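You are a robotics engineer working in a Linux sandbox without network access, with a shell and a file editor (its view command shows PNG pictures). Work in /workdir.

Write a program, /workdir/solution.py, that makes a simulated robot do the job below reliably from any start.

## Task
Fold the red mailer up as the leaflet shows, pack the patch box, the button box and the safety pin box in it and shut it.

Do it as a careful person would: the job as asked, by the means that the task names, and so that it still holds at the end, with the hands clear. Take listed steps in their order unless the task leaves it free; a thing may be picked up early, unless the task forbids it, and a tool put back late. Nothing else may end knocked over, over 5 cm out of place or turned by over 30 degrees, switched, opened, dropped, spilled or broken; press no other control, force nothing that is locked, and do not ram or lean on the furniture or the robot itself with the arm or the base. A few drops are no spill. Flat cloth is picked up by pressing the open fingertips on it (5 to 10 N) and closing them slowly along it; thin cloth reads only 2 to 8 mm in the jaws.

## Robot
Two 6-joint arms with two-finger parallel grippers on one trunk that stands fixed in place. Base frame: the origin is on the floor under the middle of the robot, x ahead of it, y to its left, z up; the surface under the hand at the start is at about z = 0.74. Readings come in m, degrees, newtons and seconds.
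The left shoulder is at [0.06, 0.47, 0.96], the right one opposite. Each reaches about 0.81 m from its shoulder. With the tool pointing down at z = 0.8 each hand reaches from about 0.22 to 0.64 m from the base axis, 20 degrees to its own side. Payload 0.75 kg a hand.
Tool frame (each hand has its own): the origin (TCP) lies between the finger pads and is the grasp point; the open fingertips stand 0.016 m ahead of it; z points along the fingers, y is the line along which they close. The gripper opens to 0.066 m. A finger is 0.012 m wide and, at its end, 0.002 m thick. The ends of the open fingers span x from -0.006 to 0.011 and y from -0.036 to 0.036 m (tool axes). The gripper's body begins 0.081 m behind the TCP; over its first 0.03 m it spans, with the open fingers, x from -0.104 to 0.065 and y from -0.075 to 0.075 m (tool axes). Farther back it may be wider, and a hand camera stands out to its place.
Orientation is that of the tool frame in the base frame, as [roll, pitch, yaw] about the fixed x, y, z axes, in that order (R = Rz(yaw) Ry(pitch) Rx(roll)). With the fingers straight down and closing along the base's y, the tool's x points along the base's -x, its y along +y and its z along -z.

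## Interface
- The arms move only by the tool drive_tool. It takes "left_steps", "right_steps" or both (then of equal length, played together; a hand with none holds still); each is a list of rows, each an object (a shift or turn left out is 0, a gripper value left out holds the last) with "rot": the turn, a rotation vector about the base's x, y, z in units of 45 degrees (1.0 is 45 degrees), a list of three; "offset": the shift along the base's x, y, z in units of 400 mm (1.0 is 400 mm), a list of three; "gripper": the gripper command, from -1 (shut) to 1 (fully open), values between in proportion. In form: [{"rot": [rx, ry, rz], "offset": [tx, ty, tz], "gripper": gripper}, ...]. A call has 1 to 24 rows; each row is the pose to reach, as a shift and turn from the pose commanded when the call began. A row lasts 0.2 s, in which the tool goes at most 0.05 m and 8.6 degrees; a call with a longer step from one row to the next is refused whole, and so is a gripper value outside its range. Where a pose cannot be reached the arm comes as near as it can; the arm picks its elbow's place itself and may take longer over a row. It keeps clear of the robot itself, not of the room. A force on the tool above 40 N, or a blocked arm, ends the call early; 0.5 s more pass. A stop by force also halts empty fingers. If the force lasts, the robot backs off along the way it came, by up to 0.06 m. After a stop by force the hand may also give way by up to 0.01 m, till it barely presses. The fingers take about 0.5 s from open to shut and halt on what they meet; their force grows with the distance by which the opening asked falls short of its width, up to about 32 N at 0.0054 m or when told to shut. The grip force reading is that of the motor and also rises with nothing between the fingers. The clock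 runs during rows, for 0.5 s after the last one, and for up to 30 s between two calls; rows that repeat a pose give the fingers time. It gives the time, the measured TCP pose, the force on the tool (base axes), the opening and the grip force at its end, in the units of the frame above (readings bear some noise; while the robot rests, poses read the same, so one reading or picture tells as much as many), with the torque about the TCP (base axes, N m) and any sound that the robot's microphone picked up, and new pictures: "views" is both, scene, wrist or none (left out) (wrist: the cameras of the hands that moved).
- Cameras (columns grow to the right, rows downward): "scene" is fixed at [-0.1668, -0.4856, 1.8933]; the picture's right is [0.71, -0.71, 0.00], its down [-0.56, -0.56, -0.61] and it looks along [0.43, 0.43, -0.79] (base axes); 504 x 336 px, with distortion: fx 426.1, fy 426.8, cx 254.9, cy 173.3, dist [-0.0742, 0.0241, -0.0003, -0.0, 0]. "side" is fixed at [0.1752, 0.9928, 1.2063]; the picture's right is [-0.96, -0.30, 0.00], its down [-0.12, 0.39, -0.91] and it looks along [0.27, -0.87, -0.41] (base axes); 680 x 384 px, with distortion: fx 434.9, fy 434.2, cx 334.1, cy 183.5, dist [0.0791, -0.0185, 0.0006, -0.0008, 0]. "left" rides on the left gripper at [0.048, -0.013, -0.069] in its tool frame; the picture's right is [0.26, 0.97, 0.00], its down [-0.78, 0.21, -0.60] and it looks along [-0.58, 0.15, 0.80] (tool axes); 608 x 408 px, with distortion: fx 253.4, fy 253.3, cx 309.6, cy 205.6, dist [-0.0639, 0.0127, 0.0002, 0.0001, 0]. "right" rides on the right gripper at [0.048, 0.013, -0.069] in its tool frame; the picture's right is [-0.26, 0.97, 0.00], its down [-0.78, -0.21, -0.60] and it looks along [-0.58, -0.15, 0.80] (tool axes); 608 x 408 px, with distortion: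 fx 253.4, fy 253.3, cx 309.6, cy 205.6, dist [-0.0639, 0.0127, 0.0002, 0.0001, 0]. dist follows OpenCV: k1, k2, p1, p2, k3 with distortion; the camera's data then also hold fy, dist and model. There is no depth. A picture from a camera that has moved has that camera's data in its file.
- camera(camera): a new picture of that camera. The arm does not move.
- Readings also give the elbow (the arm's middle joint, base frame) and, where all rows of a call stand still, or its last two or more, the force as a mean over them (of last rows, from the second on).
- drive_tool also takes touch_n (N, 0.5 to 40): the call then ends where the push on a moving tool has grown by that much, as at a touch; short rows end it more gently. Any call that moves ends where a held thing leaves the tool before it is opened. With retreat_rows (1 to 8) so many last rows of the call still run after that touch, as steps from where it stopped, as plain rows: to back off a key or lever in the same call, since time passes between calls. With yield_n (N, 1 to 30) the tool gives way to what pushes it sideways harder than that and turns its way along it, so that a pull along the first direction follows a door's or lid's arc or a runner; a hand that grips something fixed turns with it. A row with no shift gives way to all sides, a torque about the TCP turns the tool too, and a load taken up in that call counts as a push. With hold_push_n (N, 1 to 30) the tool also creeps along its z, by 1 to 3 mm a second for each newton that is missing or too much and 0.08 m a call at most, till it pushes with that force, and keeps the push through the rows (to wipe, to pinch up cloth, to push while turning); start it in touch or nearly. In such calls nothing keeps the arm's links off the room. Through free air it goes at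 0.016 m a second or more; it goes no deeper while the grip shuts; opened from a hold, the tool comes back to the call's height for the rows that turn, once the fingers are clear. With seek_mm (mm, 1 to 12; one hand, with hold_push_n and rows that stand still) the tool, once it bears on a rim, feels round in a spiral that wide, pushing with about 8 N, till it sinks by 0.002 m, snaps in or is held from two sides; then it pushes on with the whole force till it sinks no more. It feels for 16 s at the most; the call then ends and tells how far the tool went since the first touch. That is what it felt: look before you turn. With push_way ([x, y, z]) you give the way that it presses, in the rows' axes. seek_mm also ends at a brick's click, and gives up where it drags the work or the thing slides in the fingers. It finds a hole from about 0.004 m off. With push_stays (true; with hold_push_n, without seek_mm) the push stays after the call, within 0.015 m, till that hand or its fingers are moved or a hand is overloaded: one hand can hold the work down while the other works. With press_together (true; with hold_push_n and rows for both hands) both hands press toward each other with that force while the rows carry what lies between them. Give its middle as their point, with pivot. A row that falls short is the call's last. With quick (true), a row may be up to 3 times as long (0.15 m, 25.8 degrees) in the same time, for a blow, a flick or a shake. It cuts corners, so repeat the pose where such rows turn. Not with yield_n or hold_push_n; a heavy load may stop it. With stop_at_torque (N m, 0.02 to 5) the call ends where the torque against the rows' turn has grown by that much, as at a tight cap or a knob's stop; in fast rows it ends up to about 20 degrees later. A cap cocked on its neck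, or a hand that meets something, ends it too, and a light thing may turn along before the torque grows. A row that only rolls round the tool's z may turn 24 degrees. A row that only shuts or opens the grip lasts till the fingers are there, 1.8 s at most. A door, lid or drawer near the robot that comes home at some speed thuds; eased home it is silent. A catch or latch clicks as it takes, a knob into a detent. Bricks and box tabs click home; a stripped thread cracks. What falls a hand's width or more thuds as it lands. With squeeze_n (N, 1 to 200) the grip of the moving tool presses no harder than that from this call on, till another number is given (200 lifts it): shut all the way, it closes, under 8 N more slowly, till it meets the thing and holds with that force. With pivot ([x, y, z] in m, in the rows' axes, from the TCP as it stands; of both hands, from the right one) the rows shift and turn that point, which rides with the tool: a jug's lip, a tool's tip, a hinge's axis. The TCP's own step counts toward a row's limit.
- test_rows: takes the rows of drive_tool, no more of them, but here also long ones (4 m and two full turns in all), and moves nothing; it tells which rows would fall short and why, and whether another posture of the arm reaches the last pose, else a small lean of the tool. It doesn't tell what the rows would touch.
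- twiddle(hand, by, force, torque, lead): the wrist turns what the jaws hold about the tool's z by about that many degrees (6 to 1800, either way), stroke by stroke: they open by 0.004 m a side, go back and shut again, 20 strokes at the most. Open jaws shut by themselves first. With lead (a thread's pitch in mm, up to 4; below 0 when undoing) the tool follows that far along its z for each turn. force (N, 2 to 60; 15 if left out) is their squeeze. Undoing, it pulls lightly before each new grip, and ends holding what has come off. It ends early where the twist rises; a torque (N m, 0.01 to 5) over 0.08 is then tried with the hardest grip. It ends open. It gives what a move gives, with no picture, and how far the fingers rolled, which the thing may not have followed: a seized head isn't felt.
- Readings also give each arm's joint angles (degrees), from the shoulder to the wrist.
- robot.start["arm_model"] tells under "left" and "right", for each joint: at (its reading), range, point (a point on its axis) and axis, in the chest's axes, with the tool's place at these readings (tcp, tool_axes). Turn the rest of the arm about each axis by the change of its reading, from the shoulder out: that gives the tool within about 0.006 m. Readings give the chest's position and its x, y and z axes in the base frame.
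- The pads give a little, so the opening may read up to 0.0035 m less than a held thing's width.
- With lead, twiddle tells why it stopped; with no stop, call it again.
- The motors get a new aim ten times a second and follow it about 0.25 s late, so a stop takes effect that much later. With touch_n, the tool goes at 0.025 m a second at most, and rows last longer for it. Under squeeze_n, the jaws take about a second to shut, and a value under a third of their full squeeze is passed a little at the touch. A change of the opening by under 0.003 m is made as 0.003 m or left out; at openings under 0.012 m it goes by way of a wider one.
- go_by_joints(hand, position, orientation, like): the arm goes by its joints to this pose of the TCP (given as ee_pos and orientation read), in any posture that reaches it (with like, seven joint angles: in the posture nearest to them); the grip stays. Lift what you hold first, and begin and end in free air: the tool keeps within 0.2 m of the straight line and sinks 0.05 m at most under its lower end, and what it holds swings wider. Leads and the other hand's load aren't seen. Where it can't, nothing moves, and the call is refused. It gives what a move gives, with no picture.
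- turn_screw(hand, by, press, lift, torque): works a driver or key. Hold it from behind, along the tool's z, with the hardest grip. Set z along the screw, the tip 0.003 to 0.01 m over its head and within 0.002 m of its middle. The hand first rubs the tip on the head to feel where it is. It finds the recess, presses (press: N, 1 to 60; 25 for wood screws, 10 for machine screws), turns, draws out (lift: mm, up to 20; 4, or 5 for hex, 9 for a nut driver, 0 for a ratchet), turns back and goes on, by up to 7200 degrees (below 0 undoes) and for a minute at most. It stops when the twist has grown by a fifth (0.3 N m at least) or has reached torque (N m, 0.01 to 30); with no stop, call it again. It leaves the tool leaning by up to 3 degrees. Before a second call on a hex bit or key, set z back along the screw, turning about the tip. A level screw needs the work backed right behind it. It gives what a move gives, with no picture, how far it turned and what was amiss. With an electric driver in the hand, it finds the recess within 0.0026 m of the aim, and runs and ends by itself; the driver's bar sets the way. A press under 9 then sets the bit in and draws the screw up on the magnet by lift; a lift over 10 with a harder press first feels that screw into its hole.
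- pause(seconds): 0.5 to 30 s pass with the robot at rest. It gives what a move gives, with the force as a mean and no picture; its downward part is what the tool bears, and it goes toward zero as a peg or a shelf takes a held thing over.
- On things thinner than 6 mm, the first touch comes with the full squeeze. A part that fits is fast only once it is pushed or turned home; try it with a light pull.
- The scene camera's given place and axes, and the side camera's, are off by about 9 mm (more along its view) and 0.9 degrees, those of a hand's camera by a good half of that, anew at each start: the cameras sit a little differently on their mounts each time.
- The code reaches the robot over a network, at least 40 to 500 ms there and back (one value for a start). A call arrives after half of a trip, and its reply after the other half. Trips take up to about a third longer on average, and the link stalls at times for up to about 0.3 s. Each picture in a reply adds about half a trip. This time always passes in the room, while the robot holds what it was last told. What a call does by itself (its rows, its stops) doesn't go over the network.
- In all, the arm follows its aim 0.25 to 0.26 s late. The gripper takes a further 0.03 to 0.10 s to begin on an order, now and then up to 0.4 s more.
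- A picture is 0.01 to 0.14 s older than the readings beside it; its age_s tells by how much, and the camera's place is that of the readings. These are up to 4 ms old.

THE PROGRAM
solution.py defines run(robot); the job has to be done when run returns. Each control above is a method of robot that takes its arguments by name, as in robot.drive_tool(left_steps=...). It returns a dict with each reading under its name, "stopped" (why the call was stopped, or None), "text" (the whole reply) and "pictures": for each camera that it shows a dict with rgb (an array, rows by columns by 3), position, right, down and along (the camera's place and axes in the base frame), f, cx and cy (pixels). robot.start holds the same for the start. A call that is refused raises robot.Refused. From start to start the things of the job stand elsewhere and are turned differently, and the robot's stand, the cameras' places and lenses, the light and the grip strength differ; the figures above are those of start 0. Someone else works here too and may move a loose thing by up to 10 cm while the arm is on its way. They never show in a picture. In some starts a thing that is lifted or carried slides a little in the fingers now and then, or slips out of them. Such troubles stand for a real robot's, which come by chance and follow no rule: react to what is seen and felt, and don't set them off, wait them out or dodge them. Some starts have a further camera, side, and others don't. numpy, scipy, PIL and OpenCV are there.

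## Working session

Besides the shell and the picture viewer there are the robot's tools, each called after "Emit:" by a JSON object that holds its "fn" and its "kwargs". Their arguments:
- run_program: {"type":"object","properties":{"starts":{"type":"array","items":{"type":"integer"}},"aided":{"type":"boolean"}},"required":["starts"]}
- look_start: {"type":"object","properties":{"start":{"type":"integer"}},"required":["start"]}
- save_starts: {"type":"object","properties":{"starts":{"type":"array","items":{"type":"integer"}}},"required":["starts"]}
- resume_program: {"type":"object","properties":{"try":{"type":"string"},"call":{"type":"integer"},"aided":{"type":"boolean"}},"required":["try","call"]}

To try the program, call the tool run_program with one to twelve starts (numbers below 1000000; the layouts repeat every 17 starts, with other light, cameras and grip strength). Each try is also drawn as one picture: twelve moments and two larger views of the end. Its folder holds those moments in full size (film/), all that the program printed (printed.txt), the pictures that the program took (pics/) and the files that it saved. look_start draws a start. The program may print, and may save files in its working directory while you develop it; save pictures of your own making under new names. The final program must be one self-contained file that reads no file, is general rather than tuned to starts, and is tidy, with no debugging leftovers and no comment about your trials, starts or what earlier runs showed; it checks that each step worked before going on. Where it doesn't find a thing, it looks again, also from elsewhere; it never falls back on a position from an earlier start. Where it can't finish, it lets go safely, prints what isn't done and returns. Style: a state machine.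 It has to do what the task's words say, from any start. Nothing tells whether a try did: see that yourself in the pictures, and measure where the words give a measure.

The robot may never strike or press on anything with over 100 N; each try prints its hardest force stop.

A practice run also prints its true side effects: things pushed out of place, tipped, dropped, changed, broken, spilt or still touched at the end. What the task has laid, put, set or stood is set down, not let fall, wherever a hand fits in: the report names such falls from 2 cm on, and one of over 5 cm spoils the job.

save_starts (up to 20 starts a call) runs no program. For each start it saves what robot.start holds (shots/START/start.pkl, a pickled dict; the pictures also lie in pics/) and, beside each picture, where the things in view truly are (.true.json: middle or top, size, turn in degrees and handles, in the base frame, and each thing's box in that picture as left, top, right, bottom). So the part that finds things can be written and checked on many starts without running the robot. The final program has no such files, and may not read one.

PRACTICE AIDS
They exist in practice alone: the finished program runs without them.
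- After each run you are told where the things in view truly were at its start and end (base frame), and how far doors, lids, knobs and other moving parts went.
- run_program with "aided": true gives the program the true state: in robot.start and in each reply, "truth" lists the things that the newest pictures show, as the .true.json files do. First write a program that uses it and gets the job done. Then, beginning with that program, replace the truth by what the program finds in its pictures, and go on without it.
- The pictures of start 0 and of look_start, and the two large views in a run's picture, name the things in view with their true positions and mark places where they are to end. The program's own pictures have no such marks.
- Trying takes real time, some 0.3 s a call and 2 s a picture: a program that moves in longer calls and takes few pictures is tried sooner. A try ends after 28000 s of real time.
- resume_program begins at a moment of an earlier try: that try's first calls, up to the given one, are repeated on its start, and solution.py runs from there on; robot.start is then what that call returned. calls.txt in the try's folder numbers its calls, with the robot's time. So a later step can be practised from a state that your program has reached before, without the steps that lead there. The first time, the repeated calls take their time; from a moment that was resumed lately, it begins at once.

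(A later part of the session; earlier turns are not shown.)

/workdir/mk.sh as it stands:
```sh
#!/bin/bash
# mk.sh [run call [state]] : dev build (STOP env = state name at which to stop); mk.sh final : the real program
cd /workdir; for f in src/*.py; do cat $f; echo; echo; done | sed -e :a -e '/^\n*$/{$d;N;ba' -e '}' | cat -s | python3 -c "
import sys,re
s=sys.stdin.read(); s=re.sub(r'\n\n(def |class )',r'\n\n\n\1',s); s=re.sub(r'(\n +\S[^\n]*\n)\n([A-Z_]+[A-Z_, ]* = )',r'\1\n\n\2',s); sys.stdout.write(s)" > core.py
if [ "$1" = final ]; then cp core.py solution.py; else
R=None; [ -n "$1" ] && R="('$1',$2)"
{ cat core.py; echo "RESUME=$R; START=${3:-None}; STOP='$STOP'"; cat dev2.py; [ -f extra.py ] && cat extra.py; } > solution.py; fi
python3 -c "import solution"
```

View /workdir/v/a.png

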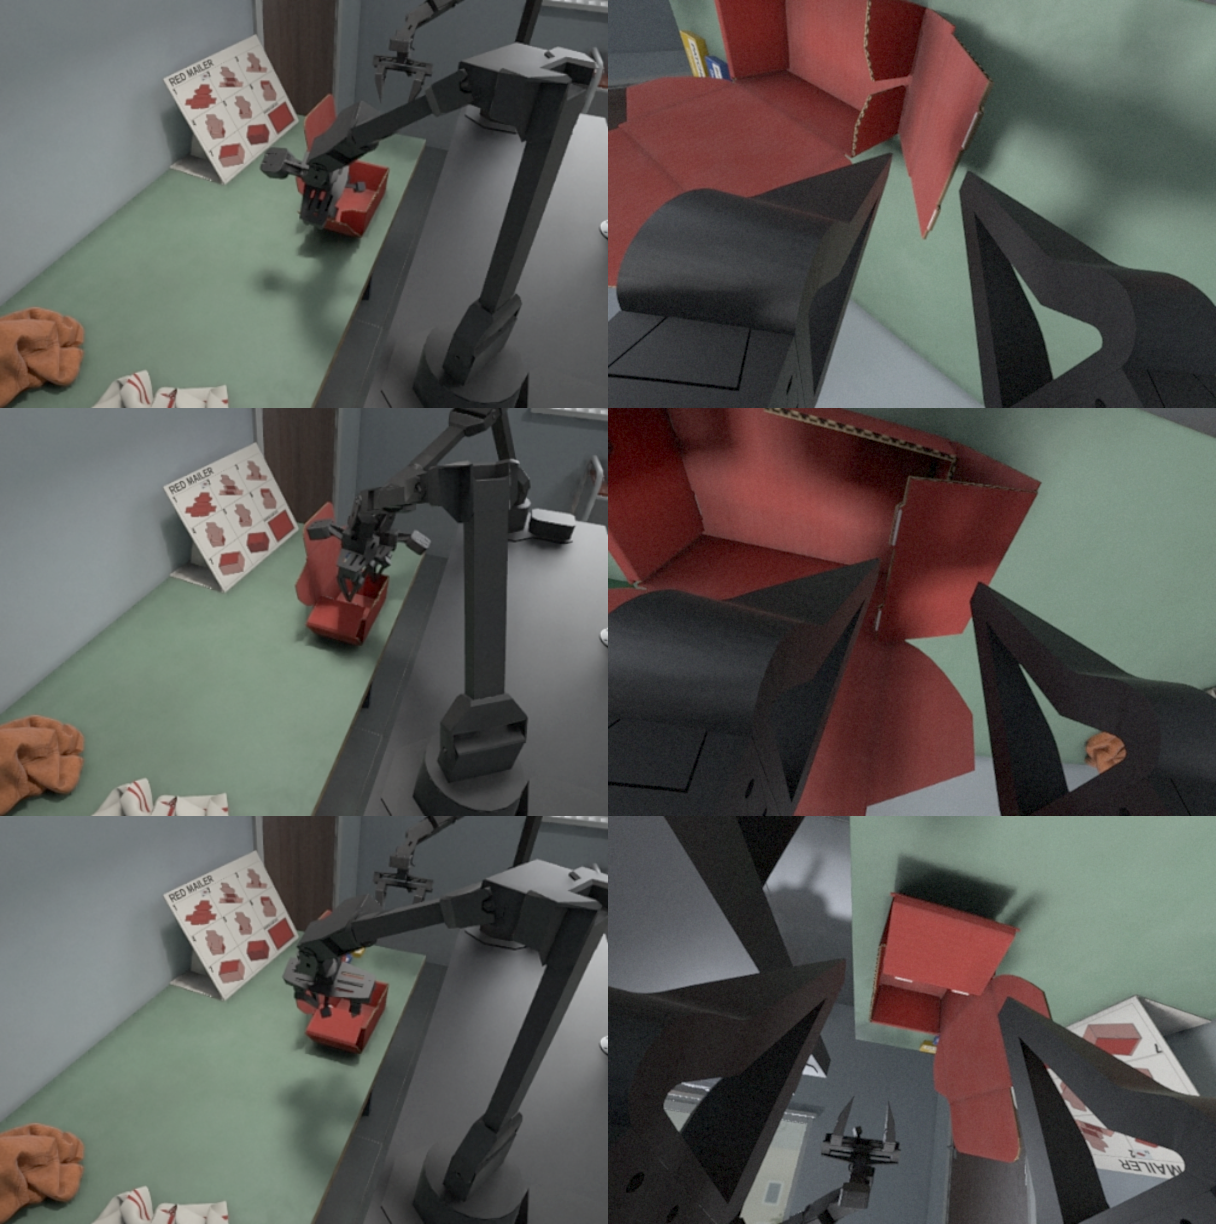

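```bash
cd /workdir && ./mk.sh final && awk 'length>120{print FILENAME": "FNR": "length}' solution.py; diff old/final_075.py solution.py; cp solution.py old/final_076.py; rm -rf old/src_076; cp -r src old/src_076
```

```text
19a20
> TABLE_TINT = A([0.82, 1, 0.83])
615a617,624
> def white_balance(view):
>     """The gains that take a camera's colour cast out of its pictures, judged by the table in one of them."""
>     c = from_above(view)[(abs(GRID[..., 0] - 0.45) < 0.15) & (abs(GRID[..., 1] - 0.1) < 0.45)]
>     red, green, blue = c.T
>     c = c[(green > 40) & (green * green > 1.15 * red * blue)]
>     return TABLE_TINT / np.median(c / c[:, 1:2], 0) if len(c) > 500 else np.ones(3)
> 
> 
705c714
<         self.sights = []
---
>         self.gains, self.sights = white_balance(view), []
733c742
<         self.lens_given = self.lens_R, self.lens_t
---
>         self.lens_given, self.gains = (self.lens_R, self.lens_t), white_balance(view)
953a963
>             view.rgb *= eye.gains
```

Emit:
{"fn": "run_program", "kwargs": {"starts": [72,1037,1010,1050,1051,1026,81,82,88,89,90,91]}}

```text
start 72: the program ran to its end; ended at 1799 s after 936 calls; force stops 6, the hardest at 43 N; side effects: none; picture: runs/080_start72/film.png
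truly, at the start (base frame, m): red mailer middle [0.417, 0.328, 0.741], turned -88.0 degrees; patch box middle [0.432, 0.001, 0.748], turned -98.0 degrees; red mailer inside top [0.421, 0.328, 0.743], turned -88.0 degrees; button box middle [0.331, 0.015, 0.748], turned -93.0 degrees; safety pin box middle [0.525, 0.01, 0.748], turned -97.0 degrees; red mailer right inner wall middle [0.424, 0.114, 0.741], turned to 0.0 degrees (shut 90.0, open 0.0); red mailer right front ear middle [0.327, 0.203, 0.741], turned to -0.0 degrees (shut 90.0, open 0.0); red mailer right wall top middle [0.423, 0.153, 0.741], turned to 0.0 degrees (shut 90.0, open 0.0); red mailer right outer wall middle [0.422, 0.193, 0.741], turned to -0.0 degrees (shut 90.0, open 0.0); red mailer front wall middle [0.322, 0.324, 0.741], turned to 0.0 degrees (shut 90.0, open 0.0); red mailer left front ear middle [0.319, 0.446, 0.741], turned to -0.0 degrees (shut 90.0, open 0.0); red mailer right back ear middle [0.515, 0.209, 0.741], turned to 0.0 degrees (shut 90.0, open 0.0); red mailer left outer wall middle [0.412, 0.462, 0.741], turned to -0.0 degrees (shut 90.0, open 0.0); red mailer left wall top middle [0.411, 0.502, 0.741], turned to 0.0 degrees (shut 90.0, open 0.0); red mailer left inner wall middle [0.409, 0.541, 0.741], turned to 0.0 degrees (shut 90.0, open 0.0); red mailer back wall middle [0.513, 0.331, 0.741], turned to -0.0 degrees (shut 90.0, open 0.0)
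truly, at the end (base frame, m): red mailer middle [0.374, 0.007, 0.741], turned -89.0 degrees; patch box middle [0.38, 0.059, 0.751], turned 0.0 degrees; red mailer inside top [0.378, 0.007, 0.743], turned -89.0 degrees; button box middle [0.378, -0.05, 0.751], turned 1.0 degrees; safety pin box middle [0.377, 0.003, 0.751], turned -178.0 degrees; red mailer left wall top middle [0.372, 0.102, 0.814], turned to 90.5 degrees (shut 90.0, open 0.0); red mailer left front ear middle [0.339, 0.101, 0.777], turned to 89.5 degrees (shut 90.0, open 0.0); red mailer left outer wall middle [0.372, 0.105, 0.778], turned to 89.6 degrees (shut 90.0, open 0.0); red mailer right wall top middle [0.376, -0.088, 0.815], turned to 88.8 degrees (shut 90.0, open 0.0); red mailer left inner wall middle [0.372, 0.098, 0.778], turned to 88.9 degrees (shut 90.0, open 0.0); red mailer left lid wing middle [0.374, 0.093, 0.785], turned to 92.5 degrees (shut 90.0, open 0.0); red mailer left back ear middle [0.404, 0.103, 0.776], turned to 89.5 degrees (shut 90.0, open 0.0); red mailer right front ear middle [0.343, -0.089, 0.777], turned to 89.5 degrees (shut 90.0, open 0.0); red mailer right outer wall middle [0.376, -0.092, 0.778], turned to 89.6 degrees (shut 90.0, open 0.0); red mailer right lid wing middle [0.377, -0.08, 0.785], turned to 89.7 degrees (shut 90.0, open 0.0); red mailer right inner wall middle [0.376, -0.084, 0.779], turned to 90.6 degrees (shut 90.0, open 0.0)
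truly, parts that move: red mailer right inner wall turns from 90 (shut) to 0 (open) degrees: 0 at the start, 0 to 110.1 on the way, 90.6 at the end; red mailer right front ear turns from 90 (shut) to 0 (open) degrees: -0 at the start, -31.3 to 151.4 on the way, 89.5 at the end; red mailer right wall top turns from 90 (shut) to 0 (open) degrees: 0 at the start, -0.2 to 93.4 on the way, 88.8 at the end; red mailer right outer wall turns from 90 (shut) to 0 (open) degrees: -0 at the start, -2.4 to 90.3 on the way, 89.6 at the end; red mailer front wall turns from 90 (shut) to 0 (open) degrees: 0 at the start, 0 to 149.3 on the way, 89.5 at the end; red mailer left front ear turns from 90 (shut) to 0 (open) degrees: -0 at the start, -31.3 to 151.5 on the way, 89.5 at the end; red mailer right back ear turns from 90 (shut) to 0 (open) degrees: 0 at the start, -18.6 to 153.8 on the way, 89.5 at the end; red mailer left outer wall turns from 90 (shut) to 0 (open) degrees: -0 at the start, -0.3 to 89.9 on the way, 89.6 at the end
Stopped while trying to see that the lid is open: stopped (right hand): the force on the tool passed its limit at 41 N (the readings are from after the stop); the commanded pose is now the measured one
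Stopped while trying to see that the lid is open: stopped (right hand): the force on the tool passed its limit at 41 N (the readings are from after the stop); the commanded pose is now the measured one
Stopped while trying to see that the lid is open: stopped (right hand): the force on the tool passed its limit at 40 N (the readings are from after the stop); the commanded pose is now the measured one
Stopped while trying to see that the lid is open: stopped (right hand): the force on the tool passed its limit at 43 N (the readings are from after the stop); the commanded pose is now the measured one
Stopped while trying to see that the lid is open: stopped (right hand): the force on the tool passed its limit at 40 N (the readings are from after the stop); the commanded pose is now the measured one
Stopped while trying to see that the lid is open: stopped (right hand): the force on the tool passed its limit at 41 N (the readings are from after the stop); the commanded pose is now the measured one
Gave up: could not see that the lid is open. Not done: see that the lid is open, shut the lid.

start 1037: the program ran to its end; ended at 1375 s after 741 calls; force stops 0; side effects: none; picture: runs/080_start1037/film.png
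truly, at the start (base frame, m): red mailer middle [0.361, 0.286, 0.741], turned -74.0 degrees; patch box middle [0.398, -0.048, 0.748], turned -84.0 degrees; red mailer inside top [0.365, 0.287, 0.743], turned -74.0 degrees; button box middle [0.298, -0.054, 0.748], turned -105.0 degrees; safety pin box middle [0.476, -0.035, 0.748], turned -108.0 degrees; red mailer right inner wall middle [0.42, 0.08, 0.741], turned to 0.0 degrees (shut 90.0, open 0.0); red mailer right wall top middle [0.409, 0.118, 0.741], turned to 0.0 degrees (shut 90.0, open 0.0); red mailer right front ear middle [0.304, 0.143, 0.741], turned to -0.0 degrees (shut 90.0, open 0.0); red mailer left back ear middle [0.418, 0.428, 0.741], turned to 0.0 degrees (shut 90.0, open 0.0); red mailer right outer wall middle [0.398, 0.156, 0.741], turned to -0.0 degrees (shut 90.0, open 0.0); red mailer back wall middle [0.453, 0.312, 0.741], turned to -0.0 degrees (shut 90.0, open 0.0); red mailer left lid wing middle [0.512, 0.448, 0.741], turned to 0.0 degrees (shut 90.0, open 0.0); red mailer left outer wall middle [0.324, 0.416, 0.741], turned to -0.0 degrees (shut 90.0, open 0.0); red mailer left wall top middle [0.313, 0.454, 0.741], turned to 0.0 degrees (shut 90.0, open 0.0); red mailer lid middle [0.543, 0.338, 0.741], turned to -0.0 degrees (shut 90.0, open 0.0); red mailer left inner wall middle [0.302, 0.492, 0.741], turned to 0.0 degrees (shut 90.0, open 0.0)
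truly, at the end (base frame, m): red mailer middle [0.377, 0.003, 0.741], turned -87.0 degrees; patch box middle [0.38, 0.054, 0.751], turned 2.0 degrees; red mailer inside top [0.381, 0.003, 0.743], turned -87.0 degrees; button box middle [0.383, -0.055, 0.751], turned 4.0 degrees; safety pin box middle [0.38, -0.002, 0.751], turned 3.0 degrees; red mailer left wall top middle [0.372, 0.098, 0.815], turned to 90.0 degrees (shut 90.0, open 0.0); red mailer right wall top middle [0.381, -0.092, 0.815], turned to 89.9 degrees (shut 90.0, open 0.0); red mailer left outer wall middle [0.372, 0.101, 0.778], turned to 89.6 degrees (shut 90.0, open 0.0); red mailer left front ear middle [0.339, 0.096, 0.777], turned to 89.5 degrees (shut 90.0, open 0.0); red mailer left inner wall middle [0.372, 0.094, 0.779], turned to 89.5 degrees (shut 90.0, open 0.0); red mailer left lid wing middle [0.374, 0.089, 0.785], turned to 90.5 degrees (shut 90.0, open 0.0); red mailer right front ear middle [0.349, -0.094, 0.777], turned to 89.5 degrees (shut 90.0, open 0.0); red mailer right outer wall middle [0.382, -0.096, 0.778], turned to 89.6 degrees (shut 90.0, open 0.0); red mailer left back ear middle [0.404, 0.099, 0.776], turned to 89.5 degrees (shut 90.0, open 0.0); red mailer right inner wall middle [0.381, -0.089, 0.779], turned to 89.5 degrees (shut 90.0, open 0.0); red mailer right lid wing middle [0.383, -0.084, 0.785], turned to 91.0 degrees (shut 90.0, open 0.0)
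truly, parts that move: red mailer right inner wall turns from 90 (shut) to 0 (open) degrees: 0 at the start, -0.2 to 109.4 on the way, 89.5 at the end; red mailer right wall top turns from 90 (shut) to 0 (open) degrees: 0 at the start, -0.3 to 99.2 on the way, 89.9 at the end; red mailer right front ear turns from 90 (shut) to 0 (open) degrees: -0 at the start, -28 to 153.1 on the way, 89.5 at the end; red mailer left back ear turns from 90 (shut) to 0 (open) degrees: 0 at the start, -26.3 to 153.1 on the way, 89.5 at the end; red mailer right outer wall turns from 90 (shut) to 0 (open) degrees: -0 at the start, -3.4 to 90.3 on the way, 89.6 at the end; red mailer back wall turns from 90 (shut) to 0 (open) degrees: -0 at the start, -0 to 91 on the way, 91 at the end; red mailer left lid wing turns from 90 (shut) to 0 (open) degrees: 0 at the start, -19.4 to 160.8 on the way, 90.5 at the end; red mailer left outer wall turns from 90 (shut) to 0 (open) degrees: -0 at the start, -1.1 to 90.2 on the way, 89.6 at the end

start 1010: the program ran to its end; ended at 1415 s after 741 calls; force stops 0; side effects: none; picture: runs/080_start1010/film.png
truly, at the start (base frame, m): red mailer middle [0.415, 0.293, 0.741], turned -85.0 degrees; patch box middle [0.455, -0.036, 0.748], turned -94.0 degrees; red mailer inside top [0.419, 0.293, 0.743], turned -85.0 degrees; button box middle [0.345, -0.072, 0.748], turned -85.0 degrees; safety pin box middle [0.531, -0.058, 0.748], turned -77.0 degrees; red mailer right inner wall middle [0.435, 0.079, 0.741], turned to 0.0 degrees (shut 90.0, open 0.0); red mailer right wall top middle [0.431, 0.118, 0.741], turned to 0.0 degrees (shut 90.0, open 0.0); red mailer right front ear middle [0.332, 0.163, 0.741],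 turned to -0.0 degrees (shut 90.0, open 0.0); red mailer right outer wall middle [0.427, 0.158, 0.741], turned to -0.0 degrees (shut 90.0, open 0.0); red mailer front wall middle [0.32, 0.284, 0.741], turned to 0.0 degrees (shut 90.0, open 0.0); red mailer back wall middle [0.51, 0.301, 0.741], turned to -0.0 degrees (shut 90.0, open 0.0); red mailer left front ear middle [0.31, 0.405, 0.741], turned to -0.0 degrees (shut 90.0, open 0.0); red mailer right back ear middle [0.52, 0.18, 0.741], turned to 0.0 degrees (shut 90.0, open 0.0); red mailer left outer wall middle [0.403, 0.427, 0.741], turned to -0.0 degrees (shut 90.0, open 0.0); red mailer left wall top middle [0.399, 0.467, 0.741], turned to 0.0 degrees (shut 90.0, open 0.0); red mailer left back ear middle [0.498, 0.422, 0.741], turned to 0.0 degrees (shut 90.0, open 0.0)
truly, at the end (base frame, m): red mailer middle [0.373, 0.008, 0.741], turned -89.0 degrees; patch box middle [0.379, 0.057, 0.751], turned 0.0 degrees; red mailer inside top [0.377, 0.008, 0.743], turned -89.0 degrees; button box middle [0.376, -0.053, 0.751], turned 2.0 degrees; safety pin box middle [0.38, 0.001, 0.751], turned 1.0 degrees; red mailer left wall top middle [0.372, 0.103, 0.815], turned to 89.6 degrees (shut 90.0, open 0.0); red mailer right wall top middle [0.375, -0.087, 0.815], turned to 90.2 degrees (shut 90.0, open 0.0); red mailer left front ear middle [0.339, 0.102, 0.777], turned to 89.5 degrees (shut 90.0, open 0.0); red mailer left outer wall middle [0.372, 0.106, 0.778], turned to 89.6 degrees (shut 90.0, open 0.0); red mailer left lid wing middle [0.374, 0.095, 0.785], turned to 90.0 degrees (shut 90.0, open 0.0); red mailer left inner wall middle [0.372, 0.099, 0.779], turned to 89.9 degrees (shut 90.0, open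 0.0); red mailer right front ear middle [0.342, -0.088, 0.777], turned to 89.5 degrees (shut 90.0, open 0.0); red mailer left back ear middle [0.404, 0.103, 0.776], turned to 89.5 degrees (shut 90.0, open 0.0); red mailer right outer wall middle [0.375, -0.091, 0.778], turned to 89.6 degrees (shut 90.0, open 0.0); red mailer right lid wing middle [0.376, -0.079, 0.785], turned to 89.8 degrees (shut 90.0, open 0.0); red mailer right inner wall middle [0.375, -0.084, 0.779], turned to 89.2 degrees (shut 90.0, open 0.0)
truly, parts that move: red mailer right inner wall turns from 90 (shut) to 0 (open) degrees: 0 at the start, 0 to 106.5 on the way, 89.2 at the end; red mailer right wall top turns from 90 (shut) to 0 (open) degrees: 0 at the start, -0.2 to 97.5 on the way, 90.2 at the end; red mailer right front ear turns from 90 (shut) to 0 (open) degrees: -0 at the start, -27.5 to 149 on the way, 89.5 at the end; red mailer right outer wall turns from 90 (shut) to 0 (open) degrees: -0 at the start, -1.9 to 90.2 on the way, 89.6 at the end; red mailer front wall turns from 90 (shut) to 0 (open) degrees: 0 at the start, 0 to 147.9 on the way, 89.4 at the end; red mailer back wall turns from 90 (shut) to 0 (open) degrees: -0 at the start, -0 to 90.9 on the way, 90.9 at the end; red mailer left front ear turns from 90 (shut) to 0 (open) degrees: -0 at the start, -27.5 to 151.1 on the way, 89.5 at the end; red mailer right back ear turns from 90 (shut) to 0 (open) degrees: 0 at the start, -23.1 to 155.8 on the way, 89.5 at the end

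start 1050: the program ran to its end; ended at 1410 s after 804 calls; force stops 0; side effects: none; picture: runs/080_start1050/film.png
truly, at the start (base frame, m): red mailer middle [0.425, 0.293, 0.741], turned -77.0 degrees; patch box middle [0.415, -0.044, 0.748], turned -91.0 degrees; red mailer inside top [0.429, 0.294, 0.743], turned -77.0 degrees; button box middle [0.345, -0.085, 0.748], turned -82.0 degrees; safety pin box middle [0.497, -0.052, 0.748], turned -58.0 degrees; red mailer right inner wall middle [0.474, 0.084, 0.741], turned to 0.0 degrees (shut 90.0, open 0.0); red mailer right front ear middle [0.362, 0.153, 0.741], turned to -0.0 degrees (shut 90.0, open 0.0); red mailer right wall top middle [0.465, 0.123, 0.741], turned to 0.0 degrees (shut 90.0, open 0.0); red mailer right outer wall middle [0.456, 0.161, 0.741], turned to -0.0 degrees (shut 90.0, open 0.0); red mailer front wall middle [0.333, 0.271, 0.741], turned to 0.0 degrees (shut 90.0, open 0.0); red mailer left front ear middle [0.306, 0.389, 0.741], turned to -0.0 degrees (shut 90.0, open 0.0); red mailer left outer wall middle [0.394, 0.424, 0.741], turned to -0.0 degrees (shut 90.0, open 0.0); red mailer right back ear middle [0.545, 0.196, 0.741], turned to 0.0 degrees (shut 90.0, open 0.0); red mailer left wall top middle [0.385, 0.463, 0.741], turned to 0.0 degrees (shut 90.0, open 0.0); red mailer back wall middle [0.518, 0.315, 0.741], turned to -0.0 degrees (shut 90.0, open 0.0); red mailer left inner wall middle [0.376, 0.501, 0.741], turned to 0.0 degrees (shut 90.0, open 0.0)
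truly, at the end (base frame, m): red mailer middle [0.373, 0.01, 0.741], turned -90.0 degrees; patch box middle [0.378, 0.061, 0.751], turned 0.0 degrees; red mailer inside top [0.377, 0.01, 0.743], turned -90.0 degrees; button box middle [0.377, -0.048, 0.751], turned 1.0 degrees; safety pin box middle [0.378, 0.005, 0.751], turned 1.0 degrees; red mailer left wall top middle [0.373, 0.106, 0.814], turned to 90.7 degrees (shut 90.0, open 0.0); red mailer left front ear middle [0.34, 0.105, 0.777], turned to 89.5 degrees (shut 90.0, open 0.0); red mailer left outer wall middle [0.373, 0.109, 0.778], turned to 89.6 degrees (shut 90.0, open 0.0); red mailer left inner wall middle [0.373, 0.102, 0.778], turned to 88.7 degrees (shut 90.0, open 0.0); red mailer left lid wing middle [0.374, 0.097, 0.785], turned to 91.0 degrees (shut 90.0, open 0.0); red mailer right wall top middle [0.374, -0.085, 0.815], turned to 89.7 degrees (shut 90.0, open 0.0); red mailer left back ear middle [0.405, 0.106, 0.776], turned to 89.5 degrees (shut 90.0, open 0.0); red mailer right front ear middle [0.341, -0.085, 0.777], turned to 89.6 degrees (shut 90.0, open 0.0); red mailer right outer wall middle [0.374, -0.088, 0.778], turned to 89.6 degrees (shut 90.0, open 0.0); red mailer right inner wall middle [0.374, -0.081, 0.779], turned to 89.8 degrees (shut 90.0, open 0.0); red mailer right lid wing middle [0.376, -0.076, 0.785], turned to 90.5 degrees (shut 90.0, open 0.0)
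truly, parts that move: red mailer right inner wall turns from 90 (shut) to 0 (open) degrees: 0 at the start, 0 to 109.7 on the way, 89.8 at the end; red mailer right front ear turns from 90 (shut) to 0 (open) degrees: -0 at the start, -26 to 155 on the way, 89.6 at the end; red mailer right wall top turns from 90 (shut) to 0 (open) degrees: 0 at the start, -0.2 to 99.1 on the way, 89.7 at the end; red mailer right outer wall turns from 90 (shut) to 0 (open) degrees: -0 at the start, -4.3 to 90.3 on the way, 89.6 at the end; red mailer front wall turns from 90 (shut) to 0 (open) degrees: 0 at the start, 0 to 147.4 on the way, 89.3 at the end; red mailer left front ear turns from 90 (shut) to 0 (open) degrees: -0 at the start, -26 to 150.5 on the way, 89.5 at the end; red mailer left outer wall turns from 90 (shut) to 0 (open) degrees: -0 at the start, -0.6 to 90.1 on the way, 89.6 at the end; red mailer right back ear turns from 90 (shut) to 0 (open) degrees: 0 at the start, -27.4 to 152.6 on the way, 89.5 at the end

start 1051: the program ran to its end; ended at 1403 s after 751 calls; force stops 0; side effects: none; picture: runs/080_start1051/film.png
truly, at the start (base frame, m): red mailer middle [0.422, 0.334, 0.741], turned -86.0 degrees; patch box middle [0.443, -0.014, 0.748], turned -81.0 degrees; red mailer inside top [0.426, 0.334, 0.743], turned -86.0 degrees; button box middle [0.343, 0.015, 0.748], turned -70.0 degrees; safety pin box middle [0.543, 0.005, 0.748], turned -116.0 degrees; red mailer right inner wall middle [0.436, 0.12, 0.741], turned to 0.0 degrees (shut 90.0, open 0.0); red mailer right wall top middle [0.434, 0.159, 0.741], turned to 0.0 degrees (shut 90.0, open 0.0); red mailer right front ear middle [0.336, 0.206, 0.741], turned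 to -0.0 degrees (shut 90.0, open 0.0); red mailer front wall middle [0.327, 0.327, 0.741], turned to 0.0 degrees (shut 90.0, open 0.0); red mailer right outer wall middle [0.431, 0.199, 0.741], turned to -0.0 degrees (shut 90.0, open 0.0); red mailer left front ear middle [0.319, 0.448, 0.741], turned to -0.0 degrees (shut 90.0, open 0.0); red mailer left outer wall middle [0.412, 0.468, 0.741], turned to -0.0 degrees (shut 90.0, open 0.0); red mailer left wall top middle [0.41, 0.508, 0.741], turned to 0.0 degrees (shut 90.0, open 0.0); red mailer right back ear middle [0.524, 0.219, 0.741], turned to 0.0 degrees (shut 90.0, open 0.0); red mailer left inner wall middle [0.407, 0.547, 0.741], turned to 0.0 degrees (shut 90.0, open 0.0); red mailer back wall middle [0.517, 0.34, 0.741], turned to -0.0 degrees (shut 90.0, open 0.0)
truly, at the end (base frame, m): red mailer middle [0.377, 0.013, 0.741], turned -87.0 degrees; patch box middle [0.382, 0.065, 0.751], turned 3.0 degrees; red mailer inside top [0.381, 0.013, 0.743], turned -87.0 degrees; button box middle [0.382, -0.045, 0.751], turned 3.0 degrees; safety pin box middle [0.381, 0.008, 0.751], turned 2.0 degrees; red mailer left wall top middle [0.373, 0.108, 0.815], turned to 90.2 degrees (shut 90.0, open 0.0); red mailer right wall top middle [0.382, -0.082, 0.815], turned to 89.8 degrees (shut 90.0, open 0.0); red mailer left front ear middle [0.34, 0.106, 0.777], turned to 89.5 degrees (shut 90.0, open 0.0); red mailer left outer wall middle [0.373, 0.111, 0.778], turned to 89.6 degrees (shut 90.0, open 0.0); red mailer left lid wing middle [0.375, 0.099, 0.785], turned to 90.5 degrees (shut 90.0, open 0.0); red mailer left inner wall middle [0.373, 0.104, 0.779], turned to 89.2 degrees (shut 90.0, open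 0.0); red mailer right front ear middle [0.349, -0.084, 0.777], turned to 89.5 degrees (shut 90.0, open 0.0); red mailer left back ear middle [0.405, 0.109, 0.776], turned to 89.5 degrees (shut 90.0, open 0.0); red mailer right outer wall middle [0.382, -0.086, 0.778], turned to 89.6 degrees (shut 90.0, open 0.0); red mailer right inner wall middle [0.381, -0.079, 0.779], turned to 89.6 degrees (shut 90.0, open 0.0); red mailer right lid wing middle [0.383, -0.073, 0.785], turned to 91.9 degrees (shut 90.0, open 0.0)
truly, parts that move: red mailer right inner wall turns from 90 (shut) to 0 (open) degrees: 0 at the start, 0 to 110.6 on the way, 89.6 at the end; red mailer right wall top turns from 90 (shut) to 0 (open) degrees: 0 at the start, -0.2 to 98.8 on the way, 89.8 at the end; red mailer right front ear turns from 90 (shut) to 0 (open) degrees: -0 at the start, -27.9 to 152.7 on the way, 89.5 at the end; red mailer front wall turns from 90 (shut) to 0 (open) degrees: 0 at the start, 0 to 148.5 on the way, 89.3 at the end; red mailer right outer wall turns from 90 (shut) to 0 (open) degrees: -0 at the start, -2.8 to 90.3 on the way, 89.6 at the end; red mailer left front ear turns from 90 (shut) to 0 (open) degrees: -0 at the start, -27.9 to 150.6 on the way, 89.5 at the end; red mailer left outer wall turns from 90 (shut) to 0 (open) degrees: -0 at the start, -0.6 to 90.3 on the way, 89.6 at the end; red mailer left wall top turns from 90 (shut) to 0 (open) degrees: 0 at the start, -0.1 to 99.5 on the way, 90.2 at the end

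start 1026: the program ran to its end; ended at 1600 s after 758 calls; force stops 0; side effects: none; picture: runs/080_start1026/film.png
truly, at the start (base frame, m): red mailer middle [0.418, 0.246, 0.741], turned -86.0 degrees; patch box middle [0.431, -0.123, 0.748], turned -113.0 degrees; red mailer inside top [0.422, 0.246, 0.743], turned -86.0 degrees; button box middle [0.327, -0.075, 0.748], turned -95.0 degrees; safety pin box middle [0.54, -0.121, 0.748], turned -98.0 degrees; red mailer right inner wall middle [0.434, 0.032, 0.741], turned to 0.0 degrees (shut 90.0, open 0.0); red mailer right wall top middle [0.431, 0.071, 0.741], turned to 0.0 degrees (shut 90.0, open 0.0); red mailer right front ear middle [0.333, 0.118, 0.741], turned to -0.0 degrees (shut 90.0, open 0.0); red mailer right outer wall middle [0.428, 0.111, 0.741], turned to -0.0 degrees (shut 90.0, open 0.0); red mailer front wall middle [0.323, 0.239, 0.741], turned to 0.0 degrees (shut 90.0, open 0.0); red mailer right back ear middle [0.521, 0.131, 0.741], turned to 0.0 degrees (shut 90.0, open 0.0); red mailer left front ear middle [0.315, 0.36, 0.741], turned to -0.0 degrees (shut 90.0, open 0.0); red mailer left outer wall middle [0.408, 0.38, 0.741], turned to -0.0 degrees (shut 90.0, open 0.0); red mailer back wall middle [0.514, 0.253, 0.741], turned to -0.0 degrees (shut 90.0, open 0.0)
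truly, at the end (base frame, m): red mailer middle [0.373, 0.006, 0.741], turned -90.0 degrees; patch box middle [0.377, 0.058, 0.751], turned -1.0 degrees; red mailer inside top [0.377, 0.006, 0.743], turned -90.0 degrees; button box middle [0.374, -0.052, 0.751], turned 2.0 degrees; safety pin box middle [0.378, 0.0, 0.751], turned 1.0 degrees; red mailer left wall top middle [0.373, 0.101, 0.815], turned to 89.3 degrees (shut 90.0, open 0.0); red mailer right wall top middle [0.373, -0.09, 0.815], turned to 90.1 degrees (shut 90.0, open 0.0); red mailer left front ear middle [0.34, 0.101, 0.777], turned to 89.5 degrees (shut 90.0, open 0.0); red mailer left outer wall middle [0.373, 0.104, 0.778], turned to 89.6 degrees (shut 90.0, open 0.0); tea towel middle [0.452, 0.651, 0.76], its own corners [[0.495, 0.638, 0.741], [0.531, 0.758, 0.742], [0.454, 0.738, 0.742], [0.337, 0.594, 0.741]], 24% lying open; red mailer left inner wall middle [0.373, 0.097, 0.779], turned to 90.2 degrees (shut 90.0, open 0.0); red mailer right front ear middle [0.34, -0.09, 0.777], turned to 89.6 degrees (shut 90.0, open 0.0); red mailer left lid wing middle [0.375, 0.092, 0.785], turned to 92.1 degrees (shut 90.0, open 0.0); red mailer right outer wall middle [0.373, -0.093, 0.778], turned to 89.6 degrees (shut 90.0, open 0.0); red mailer left back ear middle [0.405, 0.101, 0.776], turned to 89.5 degrees (shut 90.0, open 0.0); red mailer right inner wall middle [0.373, -0.086, 0.779], turned to 89.3 degrees (shut 90.0, open 0.0)
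truly, parts that move: red mailer right inner wall turns from 90 (shut) to 0 (open) degrees: 0 at the start, 0 to 107.4 on the way, 89.3 at the end; red mailer right wall top turns from 90 (shut) to 0 (open) degrees: 0 at the start, -0.2 to 96.9 on the way, 90.1 at the end; red mailer right front ear turns from 90 (shut) to 0 (open) degrees: -0 at the start, -27 to 154.3 on the way, 89.6 at the end; red mailer right outer wall turns from 90 (shut) to 0 (open) degrees: -0 at the start, -1.5 to 90.3 on the way, 89.6 at the end; red mailer front wall turns from 90 (shut) to 0 (open) degrees: 0 at the start, 0 to 147.7 on the way, 89.4 at the end; red mailer right back ear turns from 90 (shut) to 0 (open) degrees: 0 at the start, -17.4 to 156 on the way, 89.5 at the end; red mailer left front ear turns from 90 (shut) to 0 (open) degrees: -0 at the start, -27 to 153.9 on the way, 89.5 at the end; red mailer left outer wall turns from 90 (shut) to 0 (open) degrees: -0 at the start, -0.2 to 90.3 on the way, 89.6 at the end

start 81: the program ran to its end; ended at 201 s after 98 calls; force stops 0; side effects: none; picture: runs/080_start81/film.png
truly, at the start (base frame, m): red mailer middle [0.425, 0.293, 0.741], turned -77.0 degrees; patch box middle [0.415, -0.044, 0.748], turned -91.0 degrees; red mailer inside top [0.429, 0.294, 0.743], turned -77.0 degrees; button box middle [0.345, -0.085, 0.748], turned -82.0 degrees; safety pin box middle [0.497, -0.052, 0.748], turned -58.0 degrees; red mailer front wall middle [0.333, 0.271, 0.741], turned to 0.0 degrees (shut 90.0, open 0.0); red mailer right front ear middle [0.362, 0.153, 0.741], turned to -0.0 degrees (shut 90.0, open 0.0); red mailer right outer wall middle [0.456, 0.161, 0.741], turned to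 -0.0 degrees (shut 90.0, open 0.0); red mailer left front ear middle [0.306, 0.389, 0.741], turned to -0.0 degrees (shut 90.0, open 0.0); red mailer right wall top middle [0.465, 0.123, 0.741], turned to 0.0 degrees (shut 90.0, open 0.0); red mailer back wall middle [0.518, 0.315, 0.741], turned to -0.0 degrees (shut 90.0, open 0.0); red mailer left outer wall middle [0.394, 0.424, 0.741], turned to -0.0 degrees (shut 90.0, open 0.0); red mailer right inner wall middle [0.474, 0.084, 0.741], turned to 0.0 degrees (shut 90.0, open 0.0); red mailer right back ear middle [0.545, 0.196, 0.741], turned to 0.0 degrees (shut 90.0, open 0.0); red mailer left wall top middle [0.385, 0.463, 0.741], turned to 0.0 degrees (shut 90.0, open 0.0); red mailer left back ear middle [0.489, 0.433, 0.741], turned to 0.0 degrees (shut 90.0, open 0.0)
truly, at the end (base frame, m): red mailer middle [0.425, 0.293, 0.741], turned -77.0 degrees; patch box middle [0.415, -0.044, 0.748], turned -91.0 degrees; red mailer inside top [0.429, 0.294, 0.743], turned -77.0 degrees; button box middle [0.504, -0.278, 0.748], turned 0.0 degrees; safety pin box middle [0.497, -0.052, 0.748], turned -58.0 degrees; red mailer left front ear middle [0.306, 0.389, 0.741], turned to -0.0 degrees (shut 90.0, open 0.0); red mailer left outer wall middle [0.394, 0.424, 0.741], turned to -0.0 degrees (shut 90.0, open 0.0); red mailer left wall top middle [0.385, 0.463, 0.741], turned to 0.0 degrees (shut 90.0, open 0.0); red mailer left inner wall middle [0.376, 0.501, 0.741], turned to 0.0 degrees (shut 90.0, open 0.0); red mailer front wall middle [0.333, 0.271, 0.741], turned to 0.0 degrees (shut 90.0, open 0.0); red mailer left back ear middle [0.489, 0.433, 0.741], turned to 0.0 degrees (shut 90.0, open 0.0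); red mailer back wall middle [0.518, 0.315, 0.741], turned to -0.0 degrees (shut 90.0, open 0.0); red mailer right front ear middle [0.362, 0.153, 0.741], turned to -0.0 degrees (shut 90.0, open 0.0); red mailer right outer wall middle [0.456, 0.161, 0.741], turned to -0.0 degrees (shut 90.0, open 0.0); red mailer left lid wing middle [0.583, 0.447, 0.741], turned to 0.0 degrees (shut 90.0, open 0.0); red mailer lid middle [0.61, 0.336, 0.741], turned to -0.0 degrees (shut 90.0, open 0.0)
truly, parts that move: red mailer front wall turns from 90 (shut) to 0 (open) degrees: 0 at the start, 0 to 0 on the way, 0 at the end; red mailer right front ear turns from 90 (shut) to 0 (open) degrees: -0 at the start, -0 to -0 on the way, -0 at the end; red mailer right outer wall turns from 90 (shut) to 0 (open) degrees: -0 at the start, -0 to -0 on the way, -0 at the end; red mailer left front ear turns from 90 (shut) to 0 (open) degrees: -0 at the start, -0 to -0 on the way, -0 at the end; red mailer right wall top turns from 90 (shut) to 0 (open) degrees: 0 at the start, 0 to 0 on the way, 0 at the end; red mailer back wall turns from 90 (shut) to 0 (open) degrees: -0 at the start, -0 to -0 on the way, -0 at the end; red mailer left outer wall turns from 90 (shut) to 0 (open) degrees: -0 at the start, -0 to -0 on the way, -0 at the end; red mailer right inner wall turns from 90 (shut) to 0 (open) degrees: 0 at the start, 0 to 0 on the way, 0 at the end
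Stopped while trying to set the patch box aside: the right hand cannot reach [ 0.416 -0.04   0.769]
Stopped while trying to set the patch box aside: the right hand cannot reach [ 0.416 -0.041  0.782]
Gave up: the right hand cannot reach [ 0.415 -0.026  0.866]. Not done: set the patch box aside, set the safety pin box aside, slide the blank, measure the blank, lift the wing, fold the back wall, lift the front edge, fold the front wall, shift the tray, fold the left front ear, fold the left back ear, fold the right front ear, fold the right back ear, lean the lid back, right the front wall, raise the right wall, roll the right wall, lock the right wall, raise the left wall, roll the left wall, lock the left wall, press the right wall home, pack the patch box, stow the patch box, pack the button box, stow the button box, pack the safety pin box, tidy the row of boxes, fold the tuck flap, fold the right wing, fold the left wing, see that the lid is open, shut the lid.

start 82: the program ran to its end; ended at 1411 s after 771 calls; force stops 0; side effects: none; picture: runs/080_start82/film.png
truly, at the start (base frame, m): red mailer middle [0.422, 0.334, 0.741], turned -86.0 degrees; patch box middle [0.443, -0.014, 0.748], turned -81.0 degrees; red mailer inside top [0.426, 0.334, 0.743], turned -86.0 degrees; button box middle [0.343, 0.015, 0.748], turned -70.0 degrees; safety pin box middle [0.543, 0.005, 0.748], turned -116.0 degrees; red mailer right inner wall middle [0.436, 0.12, 0.741], turned to 0.0 degrees (shut 90.0, open 0.0); red mailer front wall middle [0.327, 0.327, 0.741], turned to 0.0 degrees (shut 90.0, open 0.0); red mailer left outer wall middle [0.412, 0.468, 0.741], turned to -0.0 degrees (shut 90.0, open 0.0); red mailer left front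 ear middle [0.319, 0.448, 0.741], turned to -0.0 degrees (shut 90.0, open 0.0); red mailer left wall top middle [0.41, 0.508, 0.741], turned to 0.0 degrees (shut 90.0, open 0.0); red mailer back wall middle [0.517, 0.34, 0.741], turned to -0.0 degrees (shut 90.0, open 0.0); red mailer right wall top middle [0.434, 0.159, 0.741], turned to 0.0 degrees (shut 90.0, open 0.0); red mailer left back ear middle [0.507, 0.461, 0.741], turned to 0.0 degrees (shut 90.0, open 0.0); red mailer left inner wall middle [0.407, 0.547, 0.741], turned to 0.0 degrees (shut 90.0, open 0.0); red mailer right front ear middle [0.336, 0.206, 0.741], turned to -0.0 degrees (shut 90.0, open 0.0); red mailer right outer wall middle [0.431, 0.199, 0.741], turned to -0.0 degrees (shut 90.0, open 0.0)
truly, at the end (base frame, m): red mailer middle [0.384, 0.007, 0.741], turned -88.0 degrees; patch box middle [0.387, 0.058, 0.751], turned 1.0 degrees; red mailer inside top [0.388, 0.007, 0.743], turned -88.0 degrees; button box middle [0.39, -0.05, 0.751], turned 3.0 degrees; safety pin box middle [0.389, 0.001, 0.751], turned 3.0 degrees; red mailer left wall top middle [0.38, 0.102, 0.815], turned to 90.2 degrees (shut 90.0, open 0.0); red mailer right wall top middle [0.388, -0.088, 0.815], turned to 90.3 degrees (shut 90.0, open 0.0); red mailer right front ear middle [0.355, -0.089, 0.777], turned to 89.5 degrees (shut 90.0, open 0.0); red mailer left front ear middle [0.348, 0.101, 0.777], turned to 89.5 degrees (shut 90.0, open 0.0); red mailer left outer wall middle [0.38, 0.105, 0.778], turned to 89.6 degrees (shut 90.0, open 0.0); red mailer right outer wall middle [0.388, -0.091, 0.778], turned to 89.6 degrees (shut 90.0, open 0.0); red mailer left inner wall middle [0.381, 0.098, 0.779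], turned to 89.2 degrees (shut 90.0, open 0.0); red mailer left lid wing middle [0.382, 0.094, 0.785], turned to 91.0 degrees (shut 90.0, open 0.0); red mailer right inner wall middle [0.388, -0.084, 0.779], turned to 89.2 degrees (shut 90.0, open 0.0); red mailer right lid wing middle [0.389, -0.079, 0.785], turned to 91.9 degrees (shut 90.0, open 0.0); red mailer left back ear middle [0.412, 0.103, 0.776], turned to 89.5 degrees (shut 90.0, open 0.0)
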